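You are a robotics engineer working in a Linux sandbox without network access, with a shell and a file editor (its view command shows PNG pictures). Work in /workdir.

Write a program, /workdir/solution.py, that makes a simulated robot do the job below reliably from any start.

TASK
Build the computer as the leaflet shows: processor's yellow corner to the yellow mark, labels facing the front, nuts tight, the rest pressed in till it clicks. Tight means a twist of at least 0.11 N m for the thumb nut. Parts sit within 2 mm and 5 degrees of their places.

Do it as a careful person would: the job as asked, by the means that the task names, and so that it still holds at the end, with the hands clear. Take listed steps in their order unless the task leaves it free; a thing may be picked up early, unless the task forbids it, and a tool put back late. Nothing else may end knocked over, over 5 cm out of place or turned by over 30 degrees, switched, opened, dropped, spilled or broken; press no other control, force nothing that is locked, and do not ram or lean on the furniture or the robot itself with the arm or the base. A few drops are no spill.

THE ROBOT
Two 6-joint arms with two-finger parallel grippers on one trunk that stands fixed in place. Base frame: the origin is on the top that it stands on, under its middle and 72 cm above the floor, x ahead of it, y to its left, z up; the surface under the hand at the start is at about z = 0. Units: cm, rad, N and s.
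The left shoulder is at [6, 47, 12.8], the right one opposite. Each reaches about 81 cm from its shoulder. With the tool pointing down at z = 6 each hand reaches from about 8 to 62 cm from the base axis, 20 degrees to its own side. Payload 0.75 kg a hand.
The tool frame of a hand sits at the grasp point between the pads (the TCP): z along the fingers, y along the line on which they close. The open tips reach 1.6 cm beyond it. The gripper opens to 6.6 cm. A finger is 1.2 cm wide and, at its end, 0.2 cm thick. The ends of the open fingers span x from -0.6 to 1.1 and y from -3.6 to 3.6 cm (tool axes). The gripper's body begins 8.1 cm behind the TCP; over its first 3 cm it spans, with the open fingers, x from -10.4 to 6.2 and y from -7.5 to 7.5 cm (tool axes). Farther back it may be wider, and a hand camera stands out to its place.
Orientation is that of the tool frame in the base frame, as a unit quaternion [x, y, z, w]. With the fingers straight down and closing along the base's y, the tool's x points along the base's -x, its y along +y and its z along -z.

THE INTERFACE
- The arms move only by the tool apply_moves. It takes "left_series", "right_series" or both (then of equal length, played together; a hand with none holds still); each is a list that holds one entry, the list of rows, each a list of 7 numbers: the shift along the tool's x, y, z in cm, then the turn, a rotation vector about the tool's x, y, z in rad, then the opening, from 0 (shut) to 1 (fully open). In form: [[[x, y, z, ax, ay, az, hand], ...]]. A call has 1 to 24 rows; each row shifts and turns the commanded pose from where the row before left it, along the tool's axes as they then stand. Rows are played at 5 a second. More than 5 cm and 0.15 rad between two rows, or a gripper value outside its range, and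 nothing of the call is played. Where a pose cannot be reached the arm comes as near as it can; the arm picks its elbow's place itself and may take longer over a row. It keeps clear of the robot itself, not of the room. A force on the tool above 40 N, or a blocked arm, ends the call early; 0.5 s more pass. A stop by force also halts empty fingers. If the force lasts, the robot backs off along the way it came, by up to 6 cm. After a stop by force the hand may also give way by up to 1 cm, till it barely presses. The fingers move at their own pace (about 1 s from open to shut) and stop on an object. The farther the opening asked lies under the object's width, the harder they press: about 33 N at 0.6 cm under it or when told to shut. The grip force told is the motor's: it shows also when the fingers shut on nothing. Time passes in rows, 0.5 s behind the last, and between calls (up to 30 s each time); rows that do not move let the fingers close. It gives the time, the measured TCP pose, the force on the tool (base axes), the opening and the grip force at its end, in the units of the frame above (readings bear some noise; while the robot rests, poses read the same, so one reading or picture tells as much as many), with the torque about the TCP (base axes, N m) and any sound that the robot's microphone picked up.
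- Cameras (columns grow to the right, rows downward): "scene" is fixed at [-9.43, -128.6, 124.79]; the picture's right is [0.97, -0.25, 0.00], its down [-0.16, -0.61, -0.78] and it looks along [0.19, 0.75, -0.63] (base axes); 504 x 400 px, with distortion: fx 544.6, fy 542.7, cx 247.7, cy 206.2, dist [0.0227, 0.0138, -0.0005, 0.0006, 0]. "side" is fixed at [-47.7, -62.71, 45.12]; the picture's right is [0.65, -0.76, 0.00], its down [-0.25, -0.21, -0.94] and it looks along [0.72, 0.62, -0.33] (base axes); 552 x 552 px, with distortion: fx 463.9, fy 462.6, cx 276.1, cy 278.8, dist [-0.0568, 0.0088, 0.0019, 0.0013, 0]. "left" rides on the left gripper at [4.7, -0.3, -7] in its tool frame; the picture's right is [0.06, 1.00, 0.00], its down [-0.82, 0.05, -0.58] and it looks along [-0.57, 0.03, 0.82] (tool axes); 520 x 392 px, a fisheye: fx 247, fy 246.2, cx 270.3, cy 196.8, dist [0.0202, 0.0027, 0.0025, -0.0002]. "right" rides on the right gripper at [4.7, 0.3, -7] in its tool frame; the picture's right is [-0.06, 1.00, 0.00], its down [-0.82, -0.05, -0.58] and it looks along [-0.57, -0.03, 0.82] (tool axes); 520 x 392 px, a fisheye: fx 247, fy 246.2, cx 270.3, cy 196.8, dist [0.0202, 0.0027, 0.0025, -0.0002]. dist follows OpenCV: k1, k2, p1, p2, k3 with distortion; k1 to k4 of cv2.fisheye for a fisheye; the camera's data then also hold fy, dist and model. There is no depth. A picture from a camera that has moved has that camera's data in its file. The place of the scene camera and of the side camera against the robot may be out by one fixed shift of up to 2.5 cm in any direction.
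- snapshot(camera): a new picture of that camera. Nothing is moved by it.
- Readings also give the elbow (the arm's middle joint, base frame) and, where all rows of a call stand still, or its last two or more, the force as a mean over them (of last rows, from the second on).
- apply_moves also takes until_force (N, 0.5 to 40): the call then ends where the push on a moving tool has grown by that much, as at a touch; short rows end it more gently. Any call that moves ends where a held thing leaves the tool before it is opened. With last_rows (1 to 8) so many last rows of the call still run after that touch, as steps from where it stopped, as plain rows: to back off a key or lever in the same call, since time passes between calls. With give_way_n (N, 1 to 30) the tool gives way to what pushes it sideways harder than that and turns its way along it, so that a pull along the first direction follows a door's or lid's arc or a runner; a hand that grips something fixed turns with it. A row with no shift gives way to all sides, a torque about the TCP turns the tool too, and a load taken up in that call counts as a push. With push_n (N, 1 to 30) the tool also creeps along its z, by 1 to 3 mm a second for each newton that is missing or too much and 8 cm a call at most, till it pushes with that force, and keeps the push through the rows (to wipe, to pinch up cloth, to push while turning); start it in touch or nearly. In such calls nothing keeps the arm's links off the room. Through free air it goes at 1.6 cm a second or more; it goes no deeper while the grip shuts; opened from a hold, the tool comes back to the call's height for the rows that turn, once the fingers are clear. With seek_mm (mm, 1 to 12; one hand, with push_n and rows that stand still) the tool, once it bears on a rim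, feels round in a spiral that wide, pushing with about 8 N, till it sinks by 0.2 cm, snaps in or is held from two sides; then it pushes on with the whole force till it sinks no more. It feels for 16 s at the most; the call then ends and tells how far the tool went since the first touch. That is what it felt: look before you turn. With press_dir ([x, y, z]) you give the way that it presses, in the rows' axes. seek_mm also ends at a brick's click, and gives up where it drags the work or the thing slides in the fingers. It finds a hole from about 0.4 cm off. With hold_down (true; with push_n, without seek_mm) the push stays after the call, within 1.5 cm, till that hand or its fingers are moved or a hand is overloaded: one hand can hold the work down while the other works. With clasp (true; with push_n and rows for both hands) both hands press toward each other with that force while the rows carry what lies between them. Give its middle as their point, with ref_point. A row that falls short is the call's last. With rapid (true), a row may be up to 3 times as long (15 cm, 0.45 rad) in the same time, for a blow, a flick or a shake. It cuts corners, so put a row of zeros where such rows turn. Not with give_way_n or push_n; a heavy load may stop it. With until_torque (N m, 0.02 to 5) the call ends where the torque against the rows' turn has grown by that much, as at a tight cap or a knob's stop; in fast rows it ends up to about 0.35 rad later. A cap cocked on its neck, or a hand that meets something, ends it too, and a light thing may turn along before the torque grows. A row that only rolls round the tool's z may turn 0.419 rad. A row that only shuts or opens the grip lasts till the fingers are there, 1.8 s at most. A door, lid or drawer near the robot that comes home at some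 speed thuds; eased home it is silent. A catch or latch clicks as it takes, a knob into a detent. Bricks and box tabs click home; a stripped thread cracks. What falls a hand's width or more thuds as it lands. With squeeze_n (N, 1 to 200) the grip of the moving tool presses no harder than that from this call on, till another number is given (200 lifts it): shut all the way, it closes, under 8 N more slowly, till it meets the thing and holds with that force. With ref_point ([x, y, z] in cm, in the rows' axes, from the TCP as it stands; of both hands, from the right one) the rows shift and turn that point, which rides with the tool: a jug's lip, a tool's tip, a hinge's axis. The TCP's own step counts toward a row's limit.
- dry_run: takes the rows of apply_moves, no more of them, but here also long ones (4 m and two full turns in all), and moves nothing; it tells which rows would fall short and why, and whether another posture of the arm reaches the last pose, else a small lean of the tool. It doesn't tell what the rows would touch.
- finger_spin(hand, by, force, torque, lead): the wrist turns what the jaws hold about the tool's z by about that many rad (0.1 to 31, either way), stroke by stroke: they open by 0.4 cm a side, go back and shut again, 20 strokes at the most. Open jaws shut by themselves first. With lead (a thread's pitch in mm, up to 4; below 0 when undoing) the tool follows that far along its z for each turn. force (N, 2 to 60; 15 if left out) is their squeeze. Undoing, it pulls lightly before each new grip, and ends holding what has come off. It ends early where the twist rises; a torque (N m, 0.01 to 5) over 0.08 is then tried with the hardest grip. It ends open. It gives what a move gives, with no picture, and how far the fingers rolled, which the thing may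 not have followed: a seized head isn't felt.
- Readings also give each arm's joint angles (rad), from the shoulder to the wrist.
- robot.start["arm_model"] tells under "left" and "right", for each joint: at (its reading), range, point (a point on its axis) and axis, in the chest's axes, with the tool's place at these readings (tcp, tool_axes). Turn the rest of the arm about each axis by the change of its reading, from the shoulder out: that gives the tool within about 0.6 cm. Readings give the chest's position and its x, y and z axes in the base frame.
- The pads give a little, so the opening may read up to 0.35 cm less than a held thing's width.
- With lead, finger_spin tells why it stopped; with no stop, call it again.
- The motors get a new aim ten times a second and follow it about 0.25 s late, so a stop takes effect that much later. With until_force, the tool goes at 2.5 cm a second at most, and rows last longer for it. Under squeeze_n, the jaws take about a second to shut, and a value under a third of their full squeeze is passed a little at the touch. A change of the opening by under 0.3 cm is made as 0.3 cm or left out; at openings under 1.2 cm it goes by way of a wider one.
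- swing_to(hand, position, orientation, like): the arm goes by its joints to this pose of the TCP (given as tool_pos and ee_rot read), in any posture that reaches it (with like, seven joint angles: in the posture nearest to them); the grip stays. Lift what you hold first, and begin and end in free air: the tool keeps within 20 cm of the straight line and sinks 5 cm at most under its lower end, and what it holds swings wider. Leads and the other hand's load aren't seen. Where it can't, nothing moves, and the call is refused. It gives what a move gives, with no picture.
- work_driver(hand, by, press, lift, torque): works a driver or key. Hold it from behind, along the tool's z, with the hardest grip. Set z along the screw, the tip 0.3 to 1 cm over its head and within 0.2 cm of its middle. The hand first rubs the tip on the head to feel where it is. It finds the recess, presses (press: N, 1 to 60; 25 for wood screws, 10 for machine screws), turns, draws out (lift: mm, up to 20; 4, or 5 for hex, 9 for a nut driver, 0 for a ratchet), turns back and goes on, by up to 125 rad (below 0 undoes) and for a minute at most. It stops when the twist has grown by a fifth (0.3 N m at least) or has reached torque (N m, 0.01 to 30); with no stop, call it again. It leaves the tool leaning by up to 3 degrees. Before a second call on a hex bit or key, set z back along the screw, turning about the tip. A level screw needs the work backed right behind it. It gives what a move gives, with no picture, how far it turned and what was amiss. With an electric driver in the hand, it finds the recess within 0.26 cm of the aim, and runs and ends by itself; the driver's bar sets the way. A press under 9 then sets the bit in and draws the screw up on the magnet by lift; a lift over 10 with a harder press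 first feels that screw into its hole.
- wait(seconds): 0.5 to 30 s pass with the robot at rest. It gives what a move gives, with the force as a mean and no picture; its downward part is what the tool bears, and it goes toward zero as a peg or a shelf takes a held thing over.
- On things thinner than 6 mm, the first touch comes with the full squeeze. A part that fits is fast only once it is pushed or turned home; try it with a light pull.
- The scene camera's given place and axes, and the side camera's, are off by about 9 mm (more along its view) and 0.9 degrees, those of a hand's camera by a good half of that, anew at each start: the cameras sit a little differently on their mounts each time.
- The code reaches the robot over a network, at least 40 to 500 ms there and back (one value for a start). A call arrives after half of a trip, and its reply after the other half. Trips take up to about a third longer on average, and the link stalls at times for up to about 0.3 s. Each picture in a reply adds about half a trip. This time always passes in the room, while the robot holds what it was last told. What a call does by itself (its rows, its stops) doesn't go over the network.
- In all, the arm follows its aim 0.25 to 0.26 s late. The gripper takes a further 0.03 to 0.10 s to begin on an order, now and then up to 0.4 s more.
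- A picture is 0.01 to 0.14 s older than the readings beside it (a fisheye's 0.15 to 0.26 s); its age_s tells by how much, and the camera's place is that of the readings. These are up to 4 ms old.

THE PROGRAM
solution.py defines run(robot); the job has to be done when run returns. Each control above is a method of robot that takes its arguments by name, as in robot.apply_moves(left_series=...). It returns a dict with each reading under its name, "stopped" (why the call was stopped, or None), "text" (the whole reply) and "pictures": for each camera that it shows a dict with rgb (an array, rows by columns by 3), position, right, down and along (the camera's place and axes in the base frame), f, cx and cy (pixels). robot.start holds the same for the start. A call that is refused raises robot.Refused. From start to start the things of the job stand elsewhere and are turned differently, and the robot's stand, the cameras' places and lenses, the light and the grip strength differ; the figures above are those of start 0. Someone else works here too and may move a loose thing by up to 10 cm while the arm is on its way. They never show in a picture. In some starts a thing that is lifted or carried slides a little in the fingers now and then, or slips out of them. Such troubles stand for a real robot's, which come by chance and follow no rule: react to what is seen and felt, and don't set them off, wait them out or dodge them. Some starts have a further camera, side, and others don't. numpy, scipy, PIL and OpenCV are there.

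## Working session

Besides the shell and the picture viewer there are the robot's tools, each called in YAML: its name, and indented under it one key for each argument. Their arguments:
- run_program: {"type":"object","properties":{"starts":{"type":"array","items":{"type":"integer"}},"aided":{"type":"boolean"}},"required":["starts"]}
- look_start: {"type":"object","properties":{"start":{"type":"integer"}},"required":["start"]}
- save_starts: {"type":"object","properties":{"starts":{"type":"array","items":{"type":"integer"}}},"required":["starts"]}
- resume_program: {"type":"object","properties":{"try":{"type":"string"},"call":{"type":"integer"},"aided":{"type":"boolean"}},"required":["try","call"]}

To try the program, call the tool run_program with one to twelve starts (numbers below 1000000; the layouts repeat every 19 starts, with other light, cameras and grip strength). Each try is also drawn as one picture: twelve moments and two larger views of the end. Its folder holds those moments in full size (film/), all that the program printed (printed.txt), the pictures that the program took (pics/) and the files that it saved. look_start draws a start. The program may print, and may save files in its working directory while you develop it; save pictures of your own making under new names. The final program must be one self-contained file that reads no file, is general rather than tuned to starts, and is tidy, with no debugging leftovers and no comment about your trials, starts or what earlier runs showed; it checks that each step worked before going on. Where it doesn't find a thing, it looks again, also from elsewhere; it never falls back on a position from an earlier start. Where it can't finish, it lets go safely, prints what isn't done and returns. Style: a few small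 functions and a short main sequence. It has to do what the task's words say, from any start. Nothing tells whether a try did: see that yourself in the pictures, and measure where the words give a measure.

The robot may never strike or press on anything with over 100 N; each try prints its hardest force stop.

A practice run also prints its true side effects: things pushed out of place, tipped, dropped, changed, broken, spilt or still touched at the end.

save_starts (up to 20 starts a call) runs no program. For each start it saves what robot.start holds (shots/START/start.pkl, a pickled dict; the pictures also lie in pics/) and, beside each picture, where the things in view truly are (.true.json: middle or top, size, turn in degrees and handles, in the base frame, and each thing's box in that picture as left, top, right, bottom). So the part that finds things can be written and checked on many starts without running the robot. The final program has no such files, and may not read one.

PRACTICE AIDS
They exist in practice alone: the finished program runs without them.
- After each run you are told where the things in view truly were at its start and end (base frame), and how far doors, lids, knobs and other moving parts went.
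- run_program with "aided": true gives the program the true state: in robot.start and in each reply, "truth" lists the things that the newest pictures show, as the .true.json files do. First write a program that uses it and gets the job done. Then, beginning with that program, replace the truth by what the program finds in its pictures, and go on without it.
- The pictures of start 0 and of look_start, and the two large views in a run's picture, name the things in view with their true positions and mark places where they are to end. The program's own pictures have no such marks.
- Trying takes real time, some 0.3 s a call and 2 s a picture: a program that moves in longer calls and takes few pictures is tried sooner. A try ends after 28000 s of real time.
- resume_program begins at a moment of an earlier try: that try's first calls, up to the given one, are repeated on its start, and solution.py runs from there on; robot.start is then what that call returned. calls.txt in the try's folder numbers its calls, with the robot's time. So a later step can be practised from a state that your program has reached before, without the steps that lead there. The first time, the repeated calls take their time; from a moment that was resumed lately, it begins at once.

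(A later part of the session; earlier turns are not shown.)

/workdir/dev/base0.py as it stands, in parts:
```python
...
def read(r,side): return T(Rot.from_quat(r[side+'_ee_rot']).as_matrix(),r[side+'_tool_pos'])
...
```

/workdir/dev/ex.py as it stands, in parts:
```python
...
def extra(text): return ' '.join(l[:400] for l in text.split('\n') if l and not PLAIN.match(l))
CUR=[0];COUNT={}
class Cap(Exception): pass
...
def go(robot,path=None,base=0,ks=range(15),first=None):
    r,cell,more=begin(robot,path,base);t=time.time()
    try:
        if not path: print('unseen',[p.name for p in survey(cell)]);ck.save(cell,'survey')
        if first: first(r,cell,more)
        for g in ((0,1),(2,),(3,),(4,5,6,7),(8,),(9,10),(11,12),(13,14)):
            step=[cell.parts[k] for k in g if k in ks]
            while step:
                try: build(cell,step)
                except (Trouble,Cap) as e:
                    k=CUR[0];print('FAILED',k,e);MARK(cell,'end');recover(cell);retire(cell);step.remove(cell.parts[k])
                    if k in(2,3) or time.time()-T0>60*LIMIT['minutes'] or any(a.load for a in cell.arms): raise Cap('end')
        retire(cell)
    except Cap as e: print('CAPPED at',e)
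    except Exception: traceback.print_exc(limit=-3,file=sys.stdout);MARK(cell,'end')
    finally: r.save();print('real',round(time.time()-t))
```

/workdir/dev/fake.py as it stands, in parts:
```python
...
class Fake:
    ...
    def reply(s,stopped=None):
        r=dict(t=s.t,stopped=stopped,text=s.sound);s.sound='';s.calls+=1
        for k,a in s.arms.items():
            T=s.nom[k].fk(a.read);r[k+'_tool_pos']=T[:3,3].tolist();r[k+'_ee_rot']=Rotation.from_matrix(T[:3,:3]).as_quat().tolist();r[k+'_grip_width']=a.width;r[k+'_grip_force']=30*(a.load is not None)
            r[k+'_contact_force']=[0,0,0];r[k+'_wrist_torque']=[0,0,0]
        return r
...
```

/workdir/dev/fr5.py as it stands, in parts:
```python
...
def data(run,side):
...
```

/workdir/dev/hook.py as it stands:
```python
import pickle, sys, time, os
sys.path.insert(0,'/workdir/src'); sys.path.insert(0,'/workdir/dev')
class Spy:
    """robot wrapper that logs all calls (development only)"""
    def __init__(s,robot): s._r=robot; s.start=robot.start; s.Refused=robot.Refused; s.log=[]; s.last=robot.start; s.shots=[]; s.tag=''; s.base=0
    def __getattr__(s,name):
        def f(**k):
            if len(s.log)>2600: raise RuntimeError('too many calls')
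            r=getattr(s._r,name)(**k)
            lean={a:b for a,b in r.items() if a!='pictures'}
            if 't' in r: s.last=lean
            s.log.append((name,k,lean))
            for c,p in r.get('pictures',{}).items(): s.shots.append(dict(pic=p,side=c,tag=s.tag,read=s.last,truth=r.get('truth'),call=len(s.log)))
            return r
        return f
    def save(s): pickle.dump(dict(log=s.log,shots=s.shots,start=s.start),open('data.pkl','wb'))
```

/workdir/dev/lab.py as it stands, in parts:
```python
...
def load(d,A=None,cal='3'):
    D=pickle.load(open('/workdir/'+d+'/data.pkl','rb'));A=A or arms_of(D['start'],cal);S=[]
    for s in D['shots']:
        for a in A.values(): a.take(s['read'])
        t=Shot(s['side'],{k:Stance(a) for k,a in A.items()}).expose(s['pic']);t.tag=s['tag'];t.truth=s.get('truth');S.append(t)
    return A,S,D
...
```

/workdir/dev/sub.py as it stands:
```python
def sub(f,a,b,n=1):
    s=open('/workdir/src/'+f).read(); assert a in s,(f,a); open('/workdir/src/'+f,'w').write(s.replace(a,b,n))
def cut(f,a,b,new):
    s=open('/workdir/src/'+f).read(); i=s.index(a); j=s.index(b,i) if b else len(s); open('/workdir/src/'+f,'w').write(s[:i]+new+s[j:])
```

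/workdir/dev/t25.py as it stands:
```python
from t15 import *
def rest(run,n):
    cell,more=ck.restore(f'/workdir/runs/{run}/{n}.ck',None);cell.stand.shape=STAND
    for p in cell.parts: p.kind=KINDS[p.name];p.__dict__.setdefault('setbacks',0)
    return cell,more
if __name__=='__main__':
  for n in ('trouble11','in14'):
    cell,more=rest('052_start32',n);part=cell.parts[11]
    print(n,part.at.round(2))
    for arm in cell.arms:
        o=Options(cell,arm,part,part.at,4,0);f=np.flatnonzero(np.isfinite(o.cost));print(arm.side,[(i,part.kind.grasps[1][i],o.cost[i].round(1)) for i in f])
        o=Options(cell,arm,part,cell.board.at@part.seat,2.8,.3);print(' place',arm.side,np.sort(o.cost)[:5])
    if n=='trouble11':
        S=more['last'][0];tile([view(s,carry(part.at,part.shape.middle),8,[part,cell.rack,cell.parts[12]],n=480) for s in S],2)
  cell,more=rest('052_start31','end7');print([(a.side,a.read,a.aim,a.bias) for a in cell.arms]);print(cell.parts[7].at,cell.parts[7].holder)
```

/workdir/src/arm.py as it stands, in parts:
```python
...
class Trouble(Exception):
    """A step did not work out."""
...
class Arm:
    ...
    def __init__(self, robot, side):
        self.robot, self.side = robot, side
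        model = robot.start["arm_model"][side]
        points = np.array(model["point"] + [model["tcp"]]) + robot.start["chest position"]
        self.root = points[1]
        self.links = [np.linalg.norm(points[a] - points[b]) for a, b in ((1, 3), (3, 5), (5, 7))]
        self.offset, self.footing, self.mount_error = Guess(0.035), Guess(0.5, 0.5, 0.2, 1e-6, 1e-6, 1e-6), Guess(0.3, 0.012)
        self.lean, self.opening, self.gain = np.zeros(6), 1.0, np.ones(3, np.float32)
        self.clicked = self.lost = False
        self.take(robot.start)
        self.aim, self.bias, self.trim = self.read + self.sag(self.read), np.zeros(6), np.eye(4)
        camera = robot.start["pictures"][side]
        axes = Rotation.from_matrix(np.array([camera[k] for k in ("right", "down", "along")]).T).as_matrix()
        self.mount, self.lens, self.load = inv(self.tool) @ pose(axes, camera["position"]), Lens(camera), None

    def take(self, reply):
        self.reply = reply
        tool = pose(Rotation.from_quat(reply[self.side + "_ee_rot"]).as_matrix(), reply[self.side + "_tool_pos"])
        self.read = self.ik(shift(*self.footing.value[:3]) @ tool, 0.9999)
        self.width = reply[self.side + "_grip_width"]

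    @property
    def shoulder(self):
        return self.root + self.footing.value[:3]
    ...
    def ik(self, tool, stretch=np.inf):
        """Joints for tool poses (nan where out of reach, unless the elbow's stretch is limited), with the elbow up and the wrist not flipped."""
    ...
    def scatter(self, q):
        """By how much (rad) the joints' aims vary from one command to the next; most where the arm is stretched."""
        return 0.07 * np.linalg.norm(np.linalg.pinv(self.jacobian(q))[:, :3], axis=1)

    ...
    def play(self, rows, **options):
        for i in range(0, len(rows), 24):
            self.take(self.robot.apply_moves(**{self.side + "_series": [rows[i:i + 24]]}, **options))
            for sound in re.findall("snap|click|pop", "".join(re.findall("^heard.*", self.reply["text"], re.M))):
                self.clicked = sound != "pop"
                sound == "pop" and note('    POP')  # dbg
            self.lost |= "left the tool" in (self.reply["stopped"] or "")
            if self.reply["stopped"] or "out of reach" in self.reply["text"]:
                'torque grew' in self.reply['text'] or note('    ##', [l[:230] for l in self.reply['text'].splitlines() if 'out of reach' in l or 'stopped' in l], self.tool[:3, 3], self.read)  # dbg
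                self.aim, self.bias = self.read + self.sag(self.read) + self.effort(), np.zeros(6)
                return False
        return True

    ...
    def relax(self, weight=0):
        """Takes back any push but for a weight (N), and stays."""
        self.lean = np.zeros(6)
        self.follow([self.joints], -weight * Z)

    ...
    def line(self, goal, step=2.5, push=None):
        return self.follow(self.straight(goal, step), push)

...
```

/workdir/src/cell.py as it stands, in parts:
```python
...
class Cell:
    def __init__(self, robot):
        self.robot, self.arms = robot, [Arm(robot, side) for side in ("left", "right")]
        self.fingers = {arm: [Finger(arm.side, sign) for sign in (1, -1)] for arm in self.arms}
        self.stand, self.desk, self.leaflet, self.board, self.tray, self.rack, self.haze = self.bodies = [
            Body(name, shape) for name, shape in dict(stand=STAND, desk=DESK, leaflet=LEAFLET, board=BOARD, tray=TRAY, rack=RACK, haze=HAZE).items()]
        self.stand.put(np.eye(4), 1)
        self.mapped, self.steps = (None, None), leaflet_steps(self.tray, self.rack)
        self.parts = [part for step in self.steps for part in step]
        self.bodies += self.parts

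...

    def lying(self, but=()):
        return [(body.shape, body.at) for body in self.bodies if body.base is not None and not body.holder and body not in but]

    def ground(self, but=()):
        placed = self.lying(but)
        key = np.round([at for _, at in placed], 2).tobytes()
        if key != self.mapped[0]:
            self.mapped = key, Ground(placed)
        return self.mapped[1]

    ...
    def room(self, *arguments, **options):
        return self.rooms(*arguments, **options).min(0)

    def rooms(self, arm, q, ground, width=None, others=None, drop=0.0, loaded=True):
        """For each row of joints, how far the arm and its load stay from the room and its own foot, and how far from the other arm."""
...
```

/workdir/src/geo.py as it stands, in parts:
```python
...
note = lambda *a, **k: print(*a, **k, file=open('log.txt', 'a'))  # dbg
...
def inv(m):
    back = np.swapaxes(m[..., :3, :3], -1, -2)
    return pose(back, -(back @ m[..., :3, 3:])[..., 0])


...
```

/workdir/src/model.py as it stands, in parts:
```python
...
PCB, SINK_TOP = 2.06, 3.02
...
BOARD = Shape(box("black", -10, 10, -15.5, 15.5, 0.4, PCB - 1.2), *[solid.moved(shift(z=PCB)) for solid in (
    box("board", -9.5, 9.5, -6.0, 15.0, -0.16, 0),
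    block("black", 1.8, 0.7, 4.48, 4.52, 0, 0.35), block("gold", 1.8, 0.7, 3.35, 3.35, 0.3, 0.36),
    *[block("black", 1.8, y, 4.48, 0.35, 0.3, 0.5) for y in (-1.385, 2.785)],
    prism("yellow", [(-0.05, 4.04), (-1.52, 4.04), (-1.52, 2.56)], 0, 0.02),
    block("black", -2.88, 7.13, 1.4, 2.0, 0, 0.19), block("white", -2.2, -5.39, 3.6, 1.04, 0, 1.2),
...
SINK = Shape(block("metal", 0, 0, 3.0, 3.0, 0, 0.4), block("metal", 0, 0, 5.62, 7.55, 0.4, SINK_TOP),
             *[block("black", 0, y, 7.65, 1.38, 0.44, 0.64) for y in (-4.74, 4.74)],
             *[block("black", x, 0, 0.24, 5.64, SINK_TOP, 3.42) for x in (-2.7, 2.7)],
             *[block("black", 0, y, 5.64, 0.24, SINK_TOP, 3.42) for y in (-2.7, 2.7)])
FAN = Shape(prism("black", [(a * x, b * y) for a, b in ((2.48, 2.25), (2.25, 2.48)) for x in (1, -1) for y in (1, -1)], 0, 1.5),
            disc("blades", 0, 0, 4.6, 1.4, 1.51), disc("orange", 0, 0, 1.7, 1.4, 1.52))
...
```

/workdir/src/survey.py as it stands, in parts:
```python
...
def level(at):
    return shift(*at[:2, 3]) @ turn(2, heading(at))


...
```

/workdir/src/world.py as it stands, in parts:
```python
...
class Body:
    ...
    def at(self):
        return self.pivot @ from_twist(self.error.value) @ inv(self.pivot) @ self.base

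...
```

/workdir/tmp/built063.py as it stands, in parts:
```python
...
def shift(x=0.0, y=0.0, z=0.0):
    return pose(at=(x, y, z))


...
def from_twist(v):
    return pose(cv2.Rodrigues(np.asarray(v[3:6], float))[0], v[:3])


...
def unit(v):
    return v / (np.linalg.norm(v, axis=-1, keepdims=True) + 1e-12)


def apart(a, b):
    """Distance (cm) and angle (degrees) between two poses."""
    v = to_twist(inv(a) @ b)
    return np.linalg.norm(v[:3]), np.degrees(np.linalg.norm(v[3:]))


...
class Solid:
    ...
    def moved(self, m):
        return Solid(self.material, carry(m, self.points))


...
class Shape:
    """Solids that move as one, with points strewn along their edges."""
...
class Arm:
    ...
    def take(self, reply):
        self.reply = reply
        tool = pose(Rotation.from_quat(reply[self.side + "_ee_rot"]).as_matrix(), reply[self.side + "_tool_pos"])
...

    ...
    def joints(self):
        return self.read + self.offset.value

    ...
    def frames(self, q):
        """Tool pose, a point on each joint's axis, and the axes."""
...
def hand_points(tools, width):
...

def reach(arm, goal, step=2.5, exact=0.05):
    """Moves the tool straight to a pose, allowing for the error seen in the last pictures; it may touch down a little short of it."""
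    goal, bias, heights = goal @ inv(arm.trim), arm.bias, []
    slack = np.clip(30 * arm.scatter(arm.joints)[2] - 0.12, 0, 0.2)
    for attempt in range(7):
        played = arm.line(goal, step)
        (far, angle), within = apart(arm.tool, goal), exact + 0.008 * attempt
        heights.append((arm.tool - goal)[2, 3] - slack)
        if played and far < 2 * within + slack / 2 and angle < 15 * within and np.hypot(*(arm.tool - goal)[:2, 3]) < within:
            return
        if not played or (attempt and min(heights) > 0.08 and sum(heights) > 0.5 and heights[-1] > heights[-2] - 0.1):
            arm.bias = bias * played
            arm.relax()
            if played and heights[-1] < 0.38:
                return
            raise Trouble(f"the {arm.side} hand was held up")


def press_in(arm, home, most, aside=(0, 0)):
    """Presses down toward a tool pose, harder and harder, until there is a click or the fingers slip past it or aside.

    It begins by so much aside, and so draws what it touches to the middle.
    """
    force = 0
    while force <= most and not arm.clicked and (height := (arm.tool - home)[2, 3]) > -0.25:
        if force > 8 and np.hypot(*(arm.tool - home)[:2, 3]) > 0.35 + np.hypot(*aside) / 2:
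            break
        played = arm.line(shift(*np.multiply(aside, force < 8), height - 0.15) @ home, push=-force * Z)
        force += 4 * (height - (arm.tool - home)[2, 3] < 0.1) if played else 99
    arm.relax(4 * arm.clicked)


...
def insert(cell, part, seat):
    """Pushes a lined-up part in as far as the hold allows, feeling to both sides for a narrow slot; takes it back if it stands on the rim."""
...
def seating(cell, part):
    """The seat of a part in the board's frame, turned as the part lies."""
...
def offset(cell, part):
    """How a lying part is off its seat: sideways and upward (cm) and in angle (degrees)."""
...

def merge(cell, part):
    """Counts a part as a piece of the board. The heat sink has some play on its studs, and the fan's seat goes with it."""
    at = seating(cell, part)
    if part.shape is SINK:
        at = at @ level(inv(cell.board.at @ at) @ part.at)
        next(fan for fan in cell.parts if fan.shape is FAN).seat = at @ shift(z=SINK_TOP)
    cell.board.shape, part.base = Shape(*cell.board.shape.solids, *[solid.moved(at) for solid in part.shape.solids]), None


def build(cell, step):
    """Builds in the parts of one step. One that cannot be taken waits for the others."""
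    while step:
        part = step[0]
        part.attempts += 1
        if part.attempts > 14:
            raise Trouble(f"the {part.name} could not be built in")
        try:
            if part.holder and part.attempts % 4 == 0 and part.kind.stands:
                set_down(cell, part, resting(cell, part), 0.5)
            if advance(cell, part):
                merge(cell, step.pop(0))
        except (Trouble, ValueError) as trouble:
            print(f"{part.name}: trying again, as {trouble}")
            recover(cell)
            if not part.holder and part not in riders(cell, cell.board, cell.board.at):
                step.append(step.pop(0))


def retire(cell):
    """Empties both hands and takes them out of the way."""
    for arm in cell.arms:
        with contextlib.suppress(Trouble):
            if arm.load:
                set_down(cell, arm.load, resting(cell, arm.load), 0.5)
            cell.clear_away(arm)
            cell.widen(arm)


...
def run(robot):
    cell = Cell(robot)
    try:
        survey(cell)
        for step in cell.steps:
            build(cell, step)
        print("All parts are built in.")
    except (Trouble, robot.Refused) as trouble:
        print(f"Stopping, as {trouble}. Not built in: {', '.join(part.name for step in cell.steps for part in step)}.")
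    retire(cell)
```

```bash
cd /workdir/dev; sed -n 45,56p ../src/model.py; cat ../src/world.py | sed -n 1,60p; cat > t60.py <<'EOF'
from t25 import *
run='069_start142'
cell,more=rest(run,'in12');D=pickle.load(open(f'/workdir/runs/{run}/data.pkl','rb'));arm=cell.arms[0];part=cell.parts[11]
G=cell.ground([part]);print(cell.board.at[:3,3],arm.offset.value)
for i in (189,197,199,201,202,214,223):
    r=D['log'][i-1][2]
    if 't' not in r: continue
    arm.take(r);t=arm.tool;P=hand_points(t,arm.width);rm=G.room(P)-HAND_PADS
    print(i,t[:3,3],'z',t[:3,2],'x',t[:3,0],arm.read,cell.rooms(arm,arm.joints[None],G).ravel(),P[rm.argmin()],rm.min().round(2), arm.frames(arm.joints)[1][2:4].ravel())
arm.take(D['log'][198][2]);t=arm.tool
for row in D['log'][200][1]['left_series'][0]+D['log'][201][1]['left_series'][0]:
    t=t@from_twist(np.array(row[:6]));P=hand_points(t,arm.width);rm=G.room(P)-HAND_PADS;q=arm.ik(t)
    print(t[:3,3],t[:3,2],q,cell.rooms(arm,q[None],G)[0],P[rm.argmin()],rm.min().round(2))
EOF
python t60.py
```

```text
             *[disc("metal", -1.5, y, 0.4, 0.6, 1.2) for y in (8.5, 5, 1.5, -2)],
             block("pink", -7.5, 6.5, 2.1, 2.1, 0.6, 1.3), block("pink", -7.6, 1.7, 2.1, 1.05, 0.6, 1.3))
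RACK = Shape(block("pink", 0, 0, 21.5, 21, 0, 0.6), *[block("pink", 0, y, 2.8, 1.65, 0.6, 2.5) for y in (-7.25, -2.75)],
             *[block("pink", 0, y, 2.8, 1.2, 0.6, 2.5) for y in (1.75, 6.75)])
DESK = Shape(box("table", -38.8, 41.2, -60, 60, -3, 0), box("backdrop", -60, 44, 60.5, 75, -3, 90), box("backdrop", 42, 55, -90, 75, -3, 90))
LEAFLET = Shape(*[solid.moved(turn(1, 30)) for solid in (box("white", 0, 0.2, -21.1, 21.1, 0, 30), box("backdrop", -0.02, 0.1, -20, 20, 1.2, 28.5))],
                prism("unknown", [(1.5, -22), (1.5, 22), (20, -22), (20, 22)], 0, 2))
STAND = Shape(*[prism("black", [(6 + 11.2 * np.cos(a), y + 11.2 * np.sin(a)) for a in np.radians(np.arange(22.5, 360, 45))], 0, 0.6) for y in (47, -47)],
              *[disc("unknown", 6, y, 16.5, 0, 17) for y in (47, -47)],
              *[box("unknown", -15, 0, y - 6, y + 6, 0, 9) for y in (47, -47)],
              disc("unknown", 0, 0, 12, 0, 14), box("unknown", -15, 3, -3.5, 3.5, 0, 90))
from model import *
from arm import *


# ---------------------------------------------------------------- the robot's own shape

def finger(sign):
    def section(z, x0, x1, y0, y1):
        return [(x, sign * y, z) for x in (x0, x1) for y in (y0, y1)]
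    middle, knuckle = section(-2.5, -1.665, 1.645, 0.42, 2.01), section(-4.6, -2.9, 3.0, 0.55, 2.85)
    return Shape(Solid("black", section(1.61, -0.155, 0.84, 0, 0.15) + middle), Solid("unknown", middle + knuckle),
                 Solid("unknown", knuckle + section(-7.6, -2.9, 2.9, 0.55, 2.85)))


FINGERS = {sign: finger(sign) for sign in (1, -1)}
HAND = Shape(box("unknown", -2.5, 2.5, -7.5, 7.5, -12.5, -7.6), box("unknown", -10.5, -2.5, -2.4, 2.4, -14, -8.1),
             box("unknown", 3.5, 6.3, -1.3, 1.3, -10.5, -7.05), box("unknown", -3.5, 3.5, -3.5, 3.5, -23, -13))
LINK = Shape(box("unknown", -3, 33, -3.3, 3.3, -3.3, 3.3))


def hand_shapes(tool, width):
    return [(FINGERS[sign], tool @ shift(y=sign * width / 2)) for sign in (1, -1)] + [(HAND, tool)]


def limbs(arm, q, width, tool):
    """Shapes and poses of an arm's fingers, hand and links."""
    _, points, axes = arm.frames(q)
    out = hand_shapes(tool, width)
    for i in (1, 2):
        along = unit(points[i + 1] - points[i])
        out.append((LINK, pose(np.c_[along, axes[i], np.cross(along, axes[i])], points[i])))
    return out


class Finger:
    def __init__(self, side, sign):
        self.side, self.sign, self.shape = side, sign, FINGERS[sign]

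    def place(self, shot):
        stance = shot.stances[self.side]
        tool, links = stance.tool()
        return tool @ shift(y=self.sign * stance.width / 2), links


# ---------------------------------------------------------------- things

class Body:
    """A thing that lies in the base frame, or in the tool frame of the arm that holds it."""

    def __init__(self, name, shape):
        self.name, self.shape, self.base, self.holder = name, shape, None, None

    def put(self, at, *spread, holder=None, pivot=None):
        self.base, self.holder, self.error = at, holder, Guess(*spread)
        self.pivot = shift(*(at[:3, 3] if pivot is None else pivot))

    @property
    def at(self):
        return self.pivot @ from_twist(self.error.value) @ inv(self.pivot) @ self.base

[34.35  4.27 -0.03] [-0.02  0.   -0.    0.08 -0.01  0.02]
189 [48.49  5.68  3.68] z [-0.   -0.08 -1.  ] x [ 0.02  1.   -0.08] [-0.73  0.96  0.66 -0.14  1.48  0.83] [0.01 4.08] [44.09  4.91  4.19] 0.01 [26.56 27.75 25.17 48.51  7.37 23.58]
197 [48.35  5.36  2.5 ] z [ 0.   -0.09 -1.  ] x [ 0.03  1.   -0.09] [-0.74  0.97  0.68 -0.14  1.44  0.83] [0.03 3.34] [44.11  7.04  3.82] 0.03 [26.53 27.57 24.94 48.31  7.11 22.39]
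199 [46.54  3.8   6.12] z [-0.02 -0.08 -1.  ] x [ 0.07  0.99 -0.08] [-0.78  0.98  0.54 -0.14  1.59  0.83] [0.15 2.6 ] [43.84  4.71  4.48] 0.15 [25.86 26.66 24.56 46.87  5.3  26.03]
201 [20.02 -3.19 13.62] z [-0.75 -0.28 -0.6 ] x [-0.46 -0.44  0.77] [-0.98  0.69  1.1  -0.97  1.62 -1.54] [ 1.5  -4.27] [36.46  3.28 13.48] 1.7 [18.98 26.9  32.19 34.95  2.37 25.67]
202 [15.   -4.26 15.81] z [-0.86 -0.33 -0.38] x [ 0.11 -0.86  0.5 ] [-1.02  0.66  1.22 -1.22  1.61 -2.23] [ 1.5 -3.9] [27.15  8.45 14.1 ] 1.7 [17.8  26.82 32.86 32.26  2.28 23.45]
214 [14.91 -4.21 16.17] z [-0.86 -0.33 -0.38] x [ 0.1  -0.86  0.5 ] [-1.02  0.65  1.23 -1.22  1.61 -2.23] [ 1.5  -4.04] [27.08  8.47 14.42] 1.7 [17.69 26.95 33.05 32.15  2.35 23.82]
223 [17.63 -3.35 17.77] z [-0.86 -0.33 -0.38] x [ 0.1  -0.85  0.51] [-0.97  0.66  1.15 -1.21  1.69 -2.26] [ 1.5  -3.77] [29.88  9.24 15.9 ] 1.7 [18.85 27.44 32.82 34.89  3.2  25.4 ]
[43.79  3.42  9.36] [-0.03 -0.07 -1.  ] [-0.83  0.89  0.62 -0.07  1.61  0.85] [1.5] [40.6  -5.79 24.09] 1.7
[42.72  4.33 11.96] [-0.03 -0.06 -1.  ] [-0.84  0.8   0.69 -0.07  1.62  0.85] [1.5] [39.53 -4.89 26.68] 1.7
[41.54  5.39 14.43] [-0.03 -0.06 -1.  ] [-0.84  0.71  0.77 -0.06  1.63  0.85] [1.5] [38.35 -3.84 29.15] 1.7
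[41.54  5.39 14.43] [-0.03 -0.06 -1.  ] [-0.84  0.71  0.77 -0.06  1.63  0.85] [1.5] [38.35 -3.84 29.15] 1.7
[40.08  4.44 14.05] [-0.07 -0.08 -0.99] [-0.85  0.71  0.79 -0.11  1.62  0.73] [1.5] [38.55 -4.79 29.04] 1.7
[38.95  3.87 13.74] [-0.11 -0.1  -0.99] [-0.86  0.71  0.81 -0.15  1.62  0.61] [1.5] [39.19 -5.33 28.82] 1.7
[37.8   3.34 13.47] [-0.15 -0.12 -0.98] [-0.87  0.71  0.83 -0.19  1.62  0.49] [1.5] [39.83 -5.74 28.48] 1.7
[36.65  2.83 13.23] [-0.2  -0.13 -0.97] [-0.88  0.7   0.84 -0.24  1.62  0.37] [1.5] [40.47 -6.01 28.04] 1.7
[35.5   2.34 13.04] [-0.24 -0.14 -0.96] [-0.88  0.7   0.86 -0.28  1.62  0.25] [1.5] [41.09 -6.15 27.48] 1.7
[34.35  1.88 12.88] [-0.28 -0.15 -0.95] [-0.89  0.7   0.88 -0.32  1.62  0.14] [1.5] [41.65 -6.16 26.81] 1.7
[33.2   1.43 12.75] [-0.32 -0.17 -0.93] [-0.9   0.7   0.9  -0.36  1.62  0.02] [1.5] [42.14 -6.03 26.03] 1.7
[32.06  1.   12.66] [-0.36 -0.18 -0.92] [-0.91  0.69  0.92 -0.4   1.61 -0.1 ] [1.5] [42.54 -5.78 25.16] 1.7
[30.93  0.59 12.61] [-0.4  -0.19 -0.9 ] [-0.91  0.69  0.93 -0.44  1.61 -0.22] [1.5] [42.83 -5.41 24.2 ] 1.7
[29.81  0.2  12.59] [-0.44 -0.2  -0.88] [-0.92  0.69  0.95 -0.49  1.61 -0.34] [1.5] [42.99 -4.93 23.17] 1.7
[28.7  -0.17 12.61] [-0.47 -0.21 -0.86] [-0.93  0.69  0.97 -0.53  1.61 -0.45] [1.5] [43.01 -4.35 22.08] 1.7
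[27.6  -0.52 12.66] [-0.51 -0.22 -0.83] [-0.93  0.69  0.99 -0.57  1.61 -0.57] [1.5] [42.87 -3.67 20.97] 1.7
[26.53 -0.86 12.74] [-0.54 -0.23 -0.81] [-0.94  0.68  1.01 -0.61  1.61 -0.69] [1.5] [42.57 -2.9  19.85] 1.7
[25.47 -1.18 12.84] [-0.58 -0.24 -0.78] [-0.95  0.68  1.02 -0.65  1.61 -0.81] [1.5] [42.1  -2.07 18.74] 1.7
[24.43 -1.49 12.98] [-0.61 -0.24 -0.75] [-0.96  0.68  1.04 -0.69  1.61 -0.93] [1.5] [41.46 -1.17 17.67] 1.7
[23.42 -1.79 13.15] [-0.64 -0.25 -0.72] [-0.96  0.68  1.06 -0.74  1.61 -1.04] [1.5] [40.66 -0.23 16.67] 1.7
[22.43 -2.07 13.34] [-0.67 -0.26 -0.69] [-0.97  0.67  1.08 -0.78  1.6  -1.16] [1.5] [39.7   0.75 15.76] 1.7
[21.47 -2.34 13.56] [-0.7  -0.27 -0.66] [-0.98  0.67  1.1  -0.82  1.6  -1.28] [1.5] [38.6   1.75 14.95] 1.7
[20.53 -2.59 13.8 ] [-0.73 -0.28 -0.63] [-0.99  0.67  1.11 -0.86  1.6  -1.4 ] [1.5] [37.36  2.75 14.28] 1.7
[19.62 -2.84 14.07] [-0.75 -0.28 -0.6 ] [-0.99  0.67  1.13 -0.9   1.6  -1.52] [1.5] [36.01  3.74 13.75] 1.7
[18.74 -3.07 14.35] [-0.77 -0.29 -0.56] [-1.    0.67  1.15 -0.95  1.6  -1.63] [1.5] [34.57  4.71 13.39] 1.7
[17.9  -3.3  14.65] [-0.8  -0.3  -0.52] [-1.01  0.66  1.17 -0.99  1.6  -1.75] [1.5] [33.06  5.64 13.2 ] 1.7
[17.08 -3.52 14.97] [-0.82 -0.31 -0.49] [-1.02  0.66  1.19 -1.03  1.6  -1.87] [1.5] [31.51  6.52 13.19] 1.7
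[16.3  -3.73 15.3 ] [-0.83 -0.32 -0.45] [-1.02  0.66  1.21 -1.07  1.6  -1.99] [1.5] [29.94  7.33 13.36] 1.7
[15.55 -3.93 15.65] [-0.85 -0.32 -0.41] [-1.03  0.66  1.22 -1.11  1.6  -2.1 ] [1.5] [28.38  8.06 13.71] 1.7
[14.84 -4.12 16.  ] [-0.86 -0.33 -0.38] [-1.04  0.66  1.24 -1.15  1.59 -2.22] [1.5] [26.86  8.7  14.24] 1.7
[14.84 -4.12 16.  ] [-0.86 -0.33 -0.38] [-1.04  0.66  1.24 -1.15  1.59 -2.22] [1.5] [26.86  8.7  14.24] 1.7
[14.84 -4.12 16.  ] [-0.86 -0.33 -0.38] [-1.04  0.66  1.24 -1.15  1.59 -2.22] [1.5] [26.86  8.7  14.24] 1.7
```

```bash
cd /workdir; grep -l POP runs/0[4-6]*/log.txt; grep -B2 -A3 POP runs/05[5-9]*/log.txt runs/06[0-8]*/log.txt | cut -c1-260 | head -60; ls runs/069_start142/pics | sed -n 1,80p | tr '\n' ' '; cat dev/v8.py
```

```text
runs/059_start77/log.txt
runs/061_start95/log.txt
runs/066_start106/log.txt
runs/069_start142/log.txt
runs/059_start77/log.txt-@over8 1077
runs/059_start77/log.txt-    entered [-0.03 -0.01  0.21]  0N [-0.05 -0.03  0.24]    4N [-0.04 -0.02  0.21]    8N [-0.04 -0.02  0.2 ]    12N [-0.05 -0.03  0.18]    16N [-0.06 -0.06  0.18]    20N [-0.03 -0.05  0.1 ] CLICK 
runs/059_start77/log.txt:    POP
runs/059_start77/log.txt-@let8 1087
runs/059_start77/log.txt-!! no free way for the left arm ['', '']
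runs/059_start77/log.txt-@trouble8 1087
--
runs/061_start95/log.txt-@over12 1317
runs/061_start95/log.txt-    entered [0.   0.02 0.59]  0N [ 0.   -0.01  0.56]    4N [ 0.03 -0.01  0.56]    8N [-0.02 -0.05  0.38]    8N [-0.04 -0.05  0.14]    8N [-0.04 -0.06  0.03] CLICK 
runs/061_start95/log.txt:    POP
runs/061_start95/log.txt-@let12 1326
runs/061_start95/log.txt-    refined ['173/244', '124/198']
runs/061_start95/log.txt-  seen [0.07 0.05 8.11]
--
runs/066_start106/log.txt-@over11 1882
runs/066_start106/log.txt-    entered [0.   0.01 0.43]  0N [ 0.   -0.01  0.2 ]    0N [-0.   -0.13  0.18]    4N [-0.   -0.11  0.17]    8N [ 0.01 -0.03  0.11] CLICK 
runs/066_start106/log.txt:    POP
runs/066_start106/log.txt-    after [-0.01 -0.06  0.08 -0.26 -0.07  0.24]
runs/066_start106/log.txt-@let11 1893
runs/066_start106/log.txt-@in11 1893
000_left.json 000_left.png 000_right.json 000_right.png 000_scene.json 000_scene.png 000_side.json 000_side.png 005_right.json 005_right.png 010_right.json 010_right.png 017_right.json 017_right.png 025_right.json 025_right.png 031_right.json 031_right.png 035_right.json 035_right.png 038_right.json 038_right.png 042_right.json 042_right.png 046_right.json 046_right.png 050_right.json 050_right.png 055_right.json 055_right.png 059_right.json 059_right.png 064_left.json 064_left.png 068_left.json 068_left.png 073_left.json 073_left.png 077_left.json 077_left.png 084_left.json 084_left.png 087_left.json 087_left.png 091_left.json 091_left.png 094_left.json 094_left.png 098_left.json 098_left.png 101_left.json 101_left.png 106_left.json 106_left.png 109_left.json 109_left.png 113_left.json 113_left.png 116_left.json 116_left.png 120_left.json 120_left.png 123_left.json 123_left.png 129_left.json 129_left.png 140_left.json 140_left.png 142_left.json 142_left.png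 148_left.json 148_left.png 149_right.json 149_right.png 156_left.json 156_left.png 157_right.json 157_right.png 167_left.json 167_left.png from lab import *
D=pickle.load(open('/workdir/runs/'+sys.argv[1]+'/data.pkl','rb'));B=int(os.environ.get('B',0));a,b=map(int,sys.argv[2:4]);ims=[]
for s in D['shots']:
    if a<=s['call']+B<=b and (len(sys.argv)<5 or s['side']==sys.argv[4]):
        im=np.ascontiguousarray((255*(s['pic']['rgb']/255.)**.7).astype(np.uint8)[::-1,::-1]);cv2.putText(im,f"{s['call']+B} {s['side']}",(2,14),0,.5,(255,255,0),1);ims.append(im)
print(len(ims));tile(ims[:6],3)
```

```bash
cd /workdir/dev; python v8.py 069_start142 170 209; grep -n "def tile" -A6 lab.py cm.py | head -20; grep -A12 "@over11 1882" ../runs/066_start106/log.txt | cut -c1-200
```

```text
6
lab.py:23:def tile(ims,cols,f='/workdir/tmp/m.png'):
lab.py-24-    h=max(i.shape[0] for i in ims);w=max(i.shape[1] for i in ims);m=np.zeros((h*-(-len(ims)//cols),w*cols,3),np.uint8)
lab.py-25-    for k,i in enumerate(ims): m[k//cols*h:k//cols*h+i.shape[0],k%cols*w:k%cols*w+i.shape[1]]=i
lab.py-26-    cv2.imwrite(f,m[...,::-1])
lab.py-27-def view(shot,target,half,bodies=(),n=380,gamma=.6,wire=True,outlines=(),others=()):
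lab.py-28-    """upright pinhole close-up with the model's visible edges"""
lab.py-29-    C=shot.camera()[0];target=np.array(target,float);d=target-C[:3,3];r=np.linalg.norm(d);d/=r;u=unit(np.cross(d,Z+[1e-3,0,0]));v=np.cross(d,u)
--
cm.py:21:def tile(ims,cols,f='tmp/m.png'):
cm.py-22-    h=max(i.shape[0] for i in ims);w=max(i.shape[1] for i in ims);m=np.zeros((h*-(-len(ims)//cols),w*cols,3),np.uint8)
cm.py-23-    for k,i in enumerate(ims): m[k//cols*h:k//cols*h+i.shape[0],k%cols*w:k%cols*w+i.shape[1]]=i
cm.py-24-    cv2.imwrite(f,m[...,::-1])
@over11 1882
    entered [0.   0.01 0.43]  0N [ 0.   -0.01  0.2 ]    0N [-0.   -0.13  0.18]    4N [-0.   -0.11  0.17]    8N [ 0.01 -0.03  0.11] CLICK 
    POP
    after [-0.01 -0.06  0.08 -0.26 -0.07  0.24]
@let11 1893
@in11 1893
    merits [1401, 1380]
    refined ['183/215', '273/293']
graphics card l 0.0 tilt 0 
    refined ['174/214', '272/293', '269/302']
    straddle 4.1 [-0.05  0.06 -0.17]    carrier rack 49 0.96
    held 220 236 [0.6  0.72 4.  ] [0.01 0.19 0.34]
    carrier board 519 0.61
```

View /workdir/tmp/m.png

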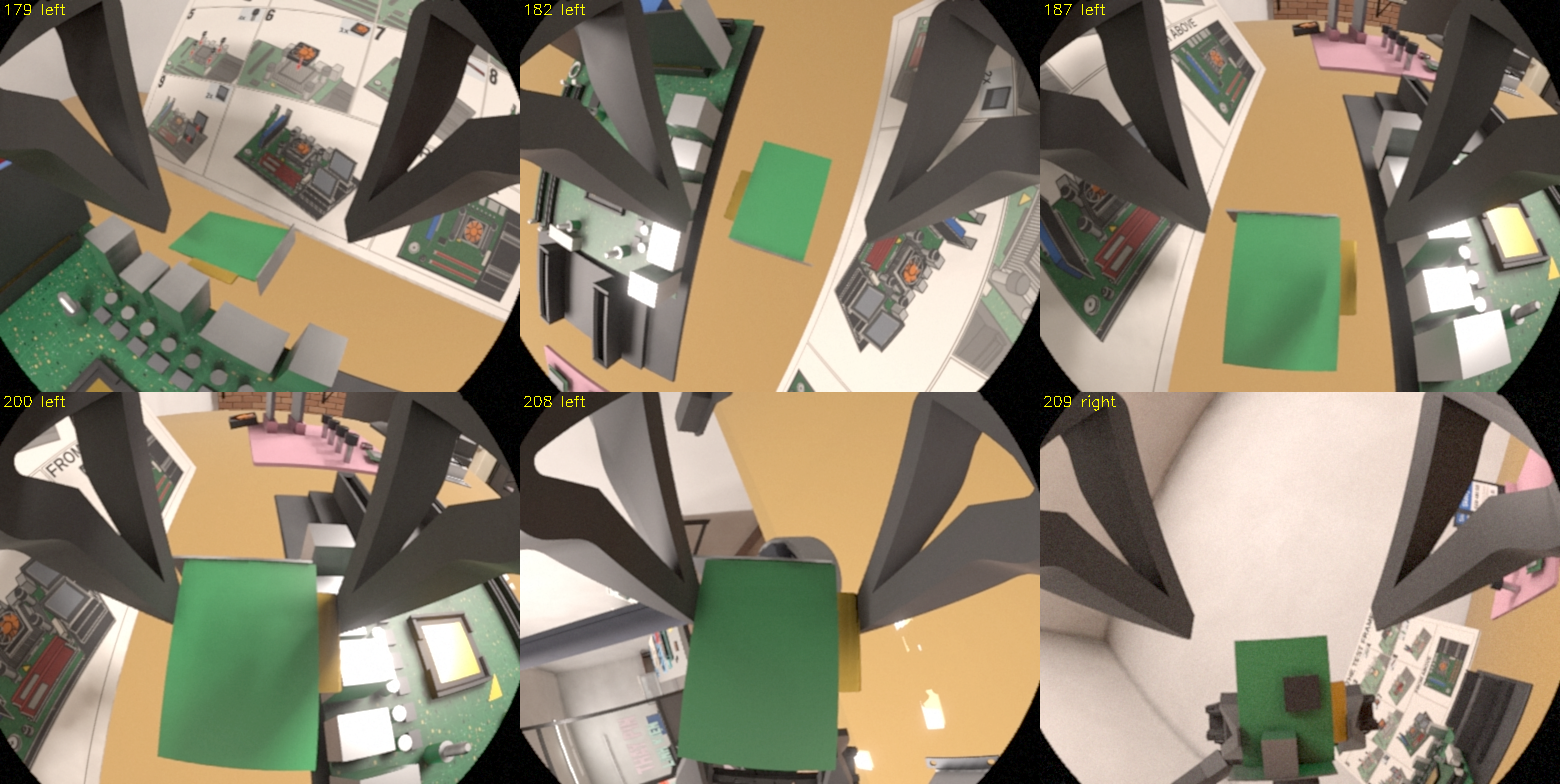

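```bash
cd /workdir/dev; cat > e.py <<'EOF'
from sub import *
cut('work.py','def reach(arm','def press_in','''def reach(arm, goal, step=2.5, exact=0.05):
    """Moves the tool straight to a pose, allowing for the error seen in the last pictures; it may come into touch a little short of it."""
    goal, bias, heights, asides = goal @ inv(arm.trim), arm.bias, [], []
    slack = np.clip(30 * arm.scatter(arm.joints)[2] - 0.12, 0, 0.2)
    for attempt in range(7):
        played = arm.line(goal, step)
        (far, angle), within = apart(arm.tool, goal), exact + 0.008 * attempt
        heights.append((arm.tool - goal)[2, 3] - slack)
        asides.append((arm.tool - goal)[:2, 3])
        aside = np.hypot(*asides[-1])
        if played and far < 2 * within + slack / 2 and angle < 15 * within and aside < within:
            return
        held_up = attempt and min(heights) > 0.08 and sum(heights) > 0.5 and heights[-1] > heights[-2] - 0.1
        held_off = attempt > 1 and aside > 0.18 and np.hypot(*sum(asides[1:])) > 0.6
        if not played or held_up or held_off:
            note('    blocked', held_off, np.array(heights), (arm.tool - goal)[:3, 3], arm.reply['stopped'])  # dbg
            arm.bias = bias * played
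            arm.relax()
            if played and heights[-1] < 0.38 and aside < 0.6:
                return
            raise Trouble(f"the {arm.side} hand was held up")


''')
sub('work.py',"0.7, -8 * Z)","0.7, 5 * unit(move) - 8 * Z)")
cut('work.py','def merge(cell','def build(','''def merge(cell, part):
    """Counts a part as a piece of the board. The heat sink has some play on its studs, and the fan's seat goes with it."""
    at = seating(cell, part)
    if part.shape is SINK:
        at = at @ level(inv(cell.board.at @ at) @ part.at)
        next(fan for fan in cell.parts if fan.shape is FAN).seat = at @ shift(z=SINK_TOP)
    cell.built[part], part.base = at, None
    cell.reshape_board()


''')
sub('work.py','''def retire(cell):''','''def review(cell):
    """After a pop, measures the tall parts again; one that has come loose is built in anew."""
    while any(arm.popped for arm in cell.arms):
        for arm in cell.arms:
            arm.popped = False
        for part in [part for part in cell.built if not part.kind.stands]:
            part.put(cell.board.at @ cell.built.pop(part), 0.3, 0.05)
            cell.reshape_board()
            part.presses = 2
            build(cell, [part])


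def retire(cell):''')
sub('work.py','''            build(cell, step)
        print''','''            build(cell, step)
            review(cell)
        print''')
sub('work.py',"part.name for step in cell.steps for part in step)","part.name for part in cell.parts if part not in cell.built)")
sub('cell.py',"self.mapped, self.steps = (None, None), leaflet_steps","self.mapped, self.built, self.steps = (None, None), {}, leaflet_steps")
sub('cell.py',"key = np.round([at for _, at in placed], 2).tobytes()","key = self.board.shape, np.round([at for _, at in placed], 2).tobytes()")
sub('cell.py','''    def lying(self''','''    def reshape_board(self):
        self.board.shape = Shape(*BOARD.solids, *[solid.moved(at) for part, at in self.built.items() for solid in part.shape.solids])

    def lying(self''')
sub('arm.py',"self.clicked = self.lost = False","self.clicked = self.popped = self.lost = False")
sub('arm.py','''        self.width = reply[self.side + "_grip_width"]
''','''        self.width = reply[self.side + "_grip_width"]
        self.sounds = re.findall("snap|click|pop", "".join(re.findall("^heard.*", reply["text"], re.M)))
        self.popped |= "pop" in self.sounds
''')
sub('arm.py','''re.findall("snap|click|pop", "".join(re.findall("^heard.*", self.reply["text"], re.M))):''','self.sounds:')
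EOF
python e.py; cat sub.py; grep -n "board.shape\|BOARD" ../src/*.py; python - <<'EOF'
import pickle
s=pickle.load(open('/workdir/shots/0/start.pkl','rb'));print(list(s)); print(s.get('text','')[:200])
EOF
grep -h "blocked" ../runs/06*/log.txt | head -30; cat ck.py
```

```text
def sub(f,a,b,n=1):
    s=open('/workdir/src/'+f).read(); assert a in s,(f,a); open('/workdir/src/'+f,'w').write(s.replace(a,b,n))
def cut(f,a,b,new):
    s=open('/workdir/src/'+f).read(); i=s.index(a); j=s.index(b,i) if b else len(s); open('/workdir/src/'+f,'w').write(s[:i]+new+s[j:])
../src/cell.py:11:            Body(name, shape) for name, shape in dict(stand=STAND, desk=DESK, leaflet=LEAFLET, board=BOARD, tray=TRAY, rack=RACK, haze=HAZE).items()]
../src/cell.py:21:        self.board.shape = Shape(*BOARD.solids, *[solid.moved(at) for part, at in self.built.items() for solid in part.shape.solids])
../src/cell.py:28:        key = self.board.shape, np.round([at for _, at in placed], 2).tobytes()
../src/model.py:7:BOARD = Shape(box("black", -10, 10, -15.5, 15.5, 0.4, PCB - 1.2), *[solid.moved(shift(z=PCB)) for solid in (
../src/survey.py:22:    at = climb(evidence, BOARD, pose(rot(2, yaw), np.c_[x, y, 0 * x]), 1.0, 0.05)
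../src/survey.py:23:    total, area = support(evidence, BOARD, at[None])
../src/survey.py:50:        points = carry(centre, BOARD.skin[0][BOARD.skin[1][:, 2] > 0])
['stopped', 'text', 't', 'left_tool_pos', 'left_ee_rot', 'left_contact_force', 'left_wrist_torque', 'left_grip_width', 'left_grip_force', 'left_joint angles', 'left_elbow', 'right_tool_pos', 'right_ee_rot', 'right_contact_force', 'right_wrist_torque', 'right_grip_width', 'right_grip_force', 'right_joint angles', 'right_elbow', 'chest position', 'chest axes', 'pictures', 'arm_model']
t: 0.0
left_tool_pos: [34.84, 5.55, 21.6]
left_ee_rot: [0.003, 1.0, 0.007, -0.004]
left_contact_force: [1.1, -1.2, 0.4]
left_wrist_torque: [0.03, 0.08, 0.04]
left_grip_width: 6.59
left_grip_force: 0.1
    entered [ 0.08 -0.15  1.29]    blocked [0.25 0.33] [ 0.15 -0.22  0.33] None
    blocked [-0.03 -0.12] [ 0.05  0.07 -0.11] stopped in row 2 (right hand): the held thing left the tool; the commanded pose is now the measured one
    blocked [0.35 0.25] [ 0.08 -0.02  0.4 ] None
"""checkpoints of the Cell for resumed tries (development only)"""
from hook import *
import model,world,parts,cell as cellmod,io,numpy as np
def named():
    d={}
    for m in(model,world,cellmod,parts):
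        for k,v in vars(m).items():
            if type(v).__name__=='Shape': d[k]=v
    for k,v in parts.KINDS.items(): d['K'+k]=v
    for k,v in world.FINGERS.items(): d['F%d'%k]=v
    return d
def save(cell,name,**more):
    ids={id(v):k for k,v in named().items()};ids[id(cell.robot)]='robot';m=cell.mapped;cell.mapped=None,None;last=cell.__dict__.pop('last',None)
    class P(pickle.Pickler):
        def persistent_id(s,o): return ids.get(id(o))
    P(open(name+'.ck','wb')).dump((cell,more));cell.mapped=m;cell.last=last
    n=getattr(cell.robot,'log',None)
    if n is not None: open('ck.txt','a').write(f'{name} {len(n)+cell.robot.base}\n')
def restore(path,robot):
    d=named();d['robot']=robot
    class U(pickle.Unpickler):
        def persistent_load(s,k): return d[k]
    cell,more=U(open(path,'rb')).load()
    for p,n in zip(cell.parts,sum(parts.leaflet_steps(cell.tray,cell.rack),[])): p.seat,p.home=n.seat,n.home
    return cell,more
```

```bash
cd /workdir/dev; python - <<'EOF'
s=open('ex.py').read()
s=s.replace("""raise Cap('end')
        retire(cell)""","""raise Cap('end')
            if g==(13,14) and FORCE[0]: cell.arms[0].popped=True;note('forced review')
            review(cell)
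        retire(cell)""").replace("CUR=[0];","FORCE=[0];CUR=[0];")
open('ex.py','w').write(s)
EOF
cd ..; cat > solution.py <<'EOF'
import sys; sys.path.insert(0,'/workdir/dev')
from ex import *
FORCE[0]=1
def run(robot): go(robot)
EOF
cd dev; python -c "from ex import *"
```

```text
(no output)
```

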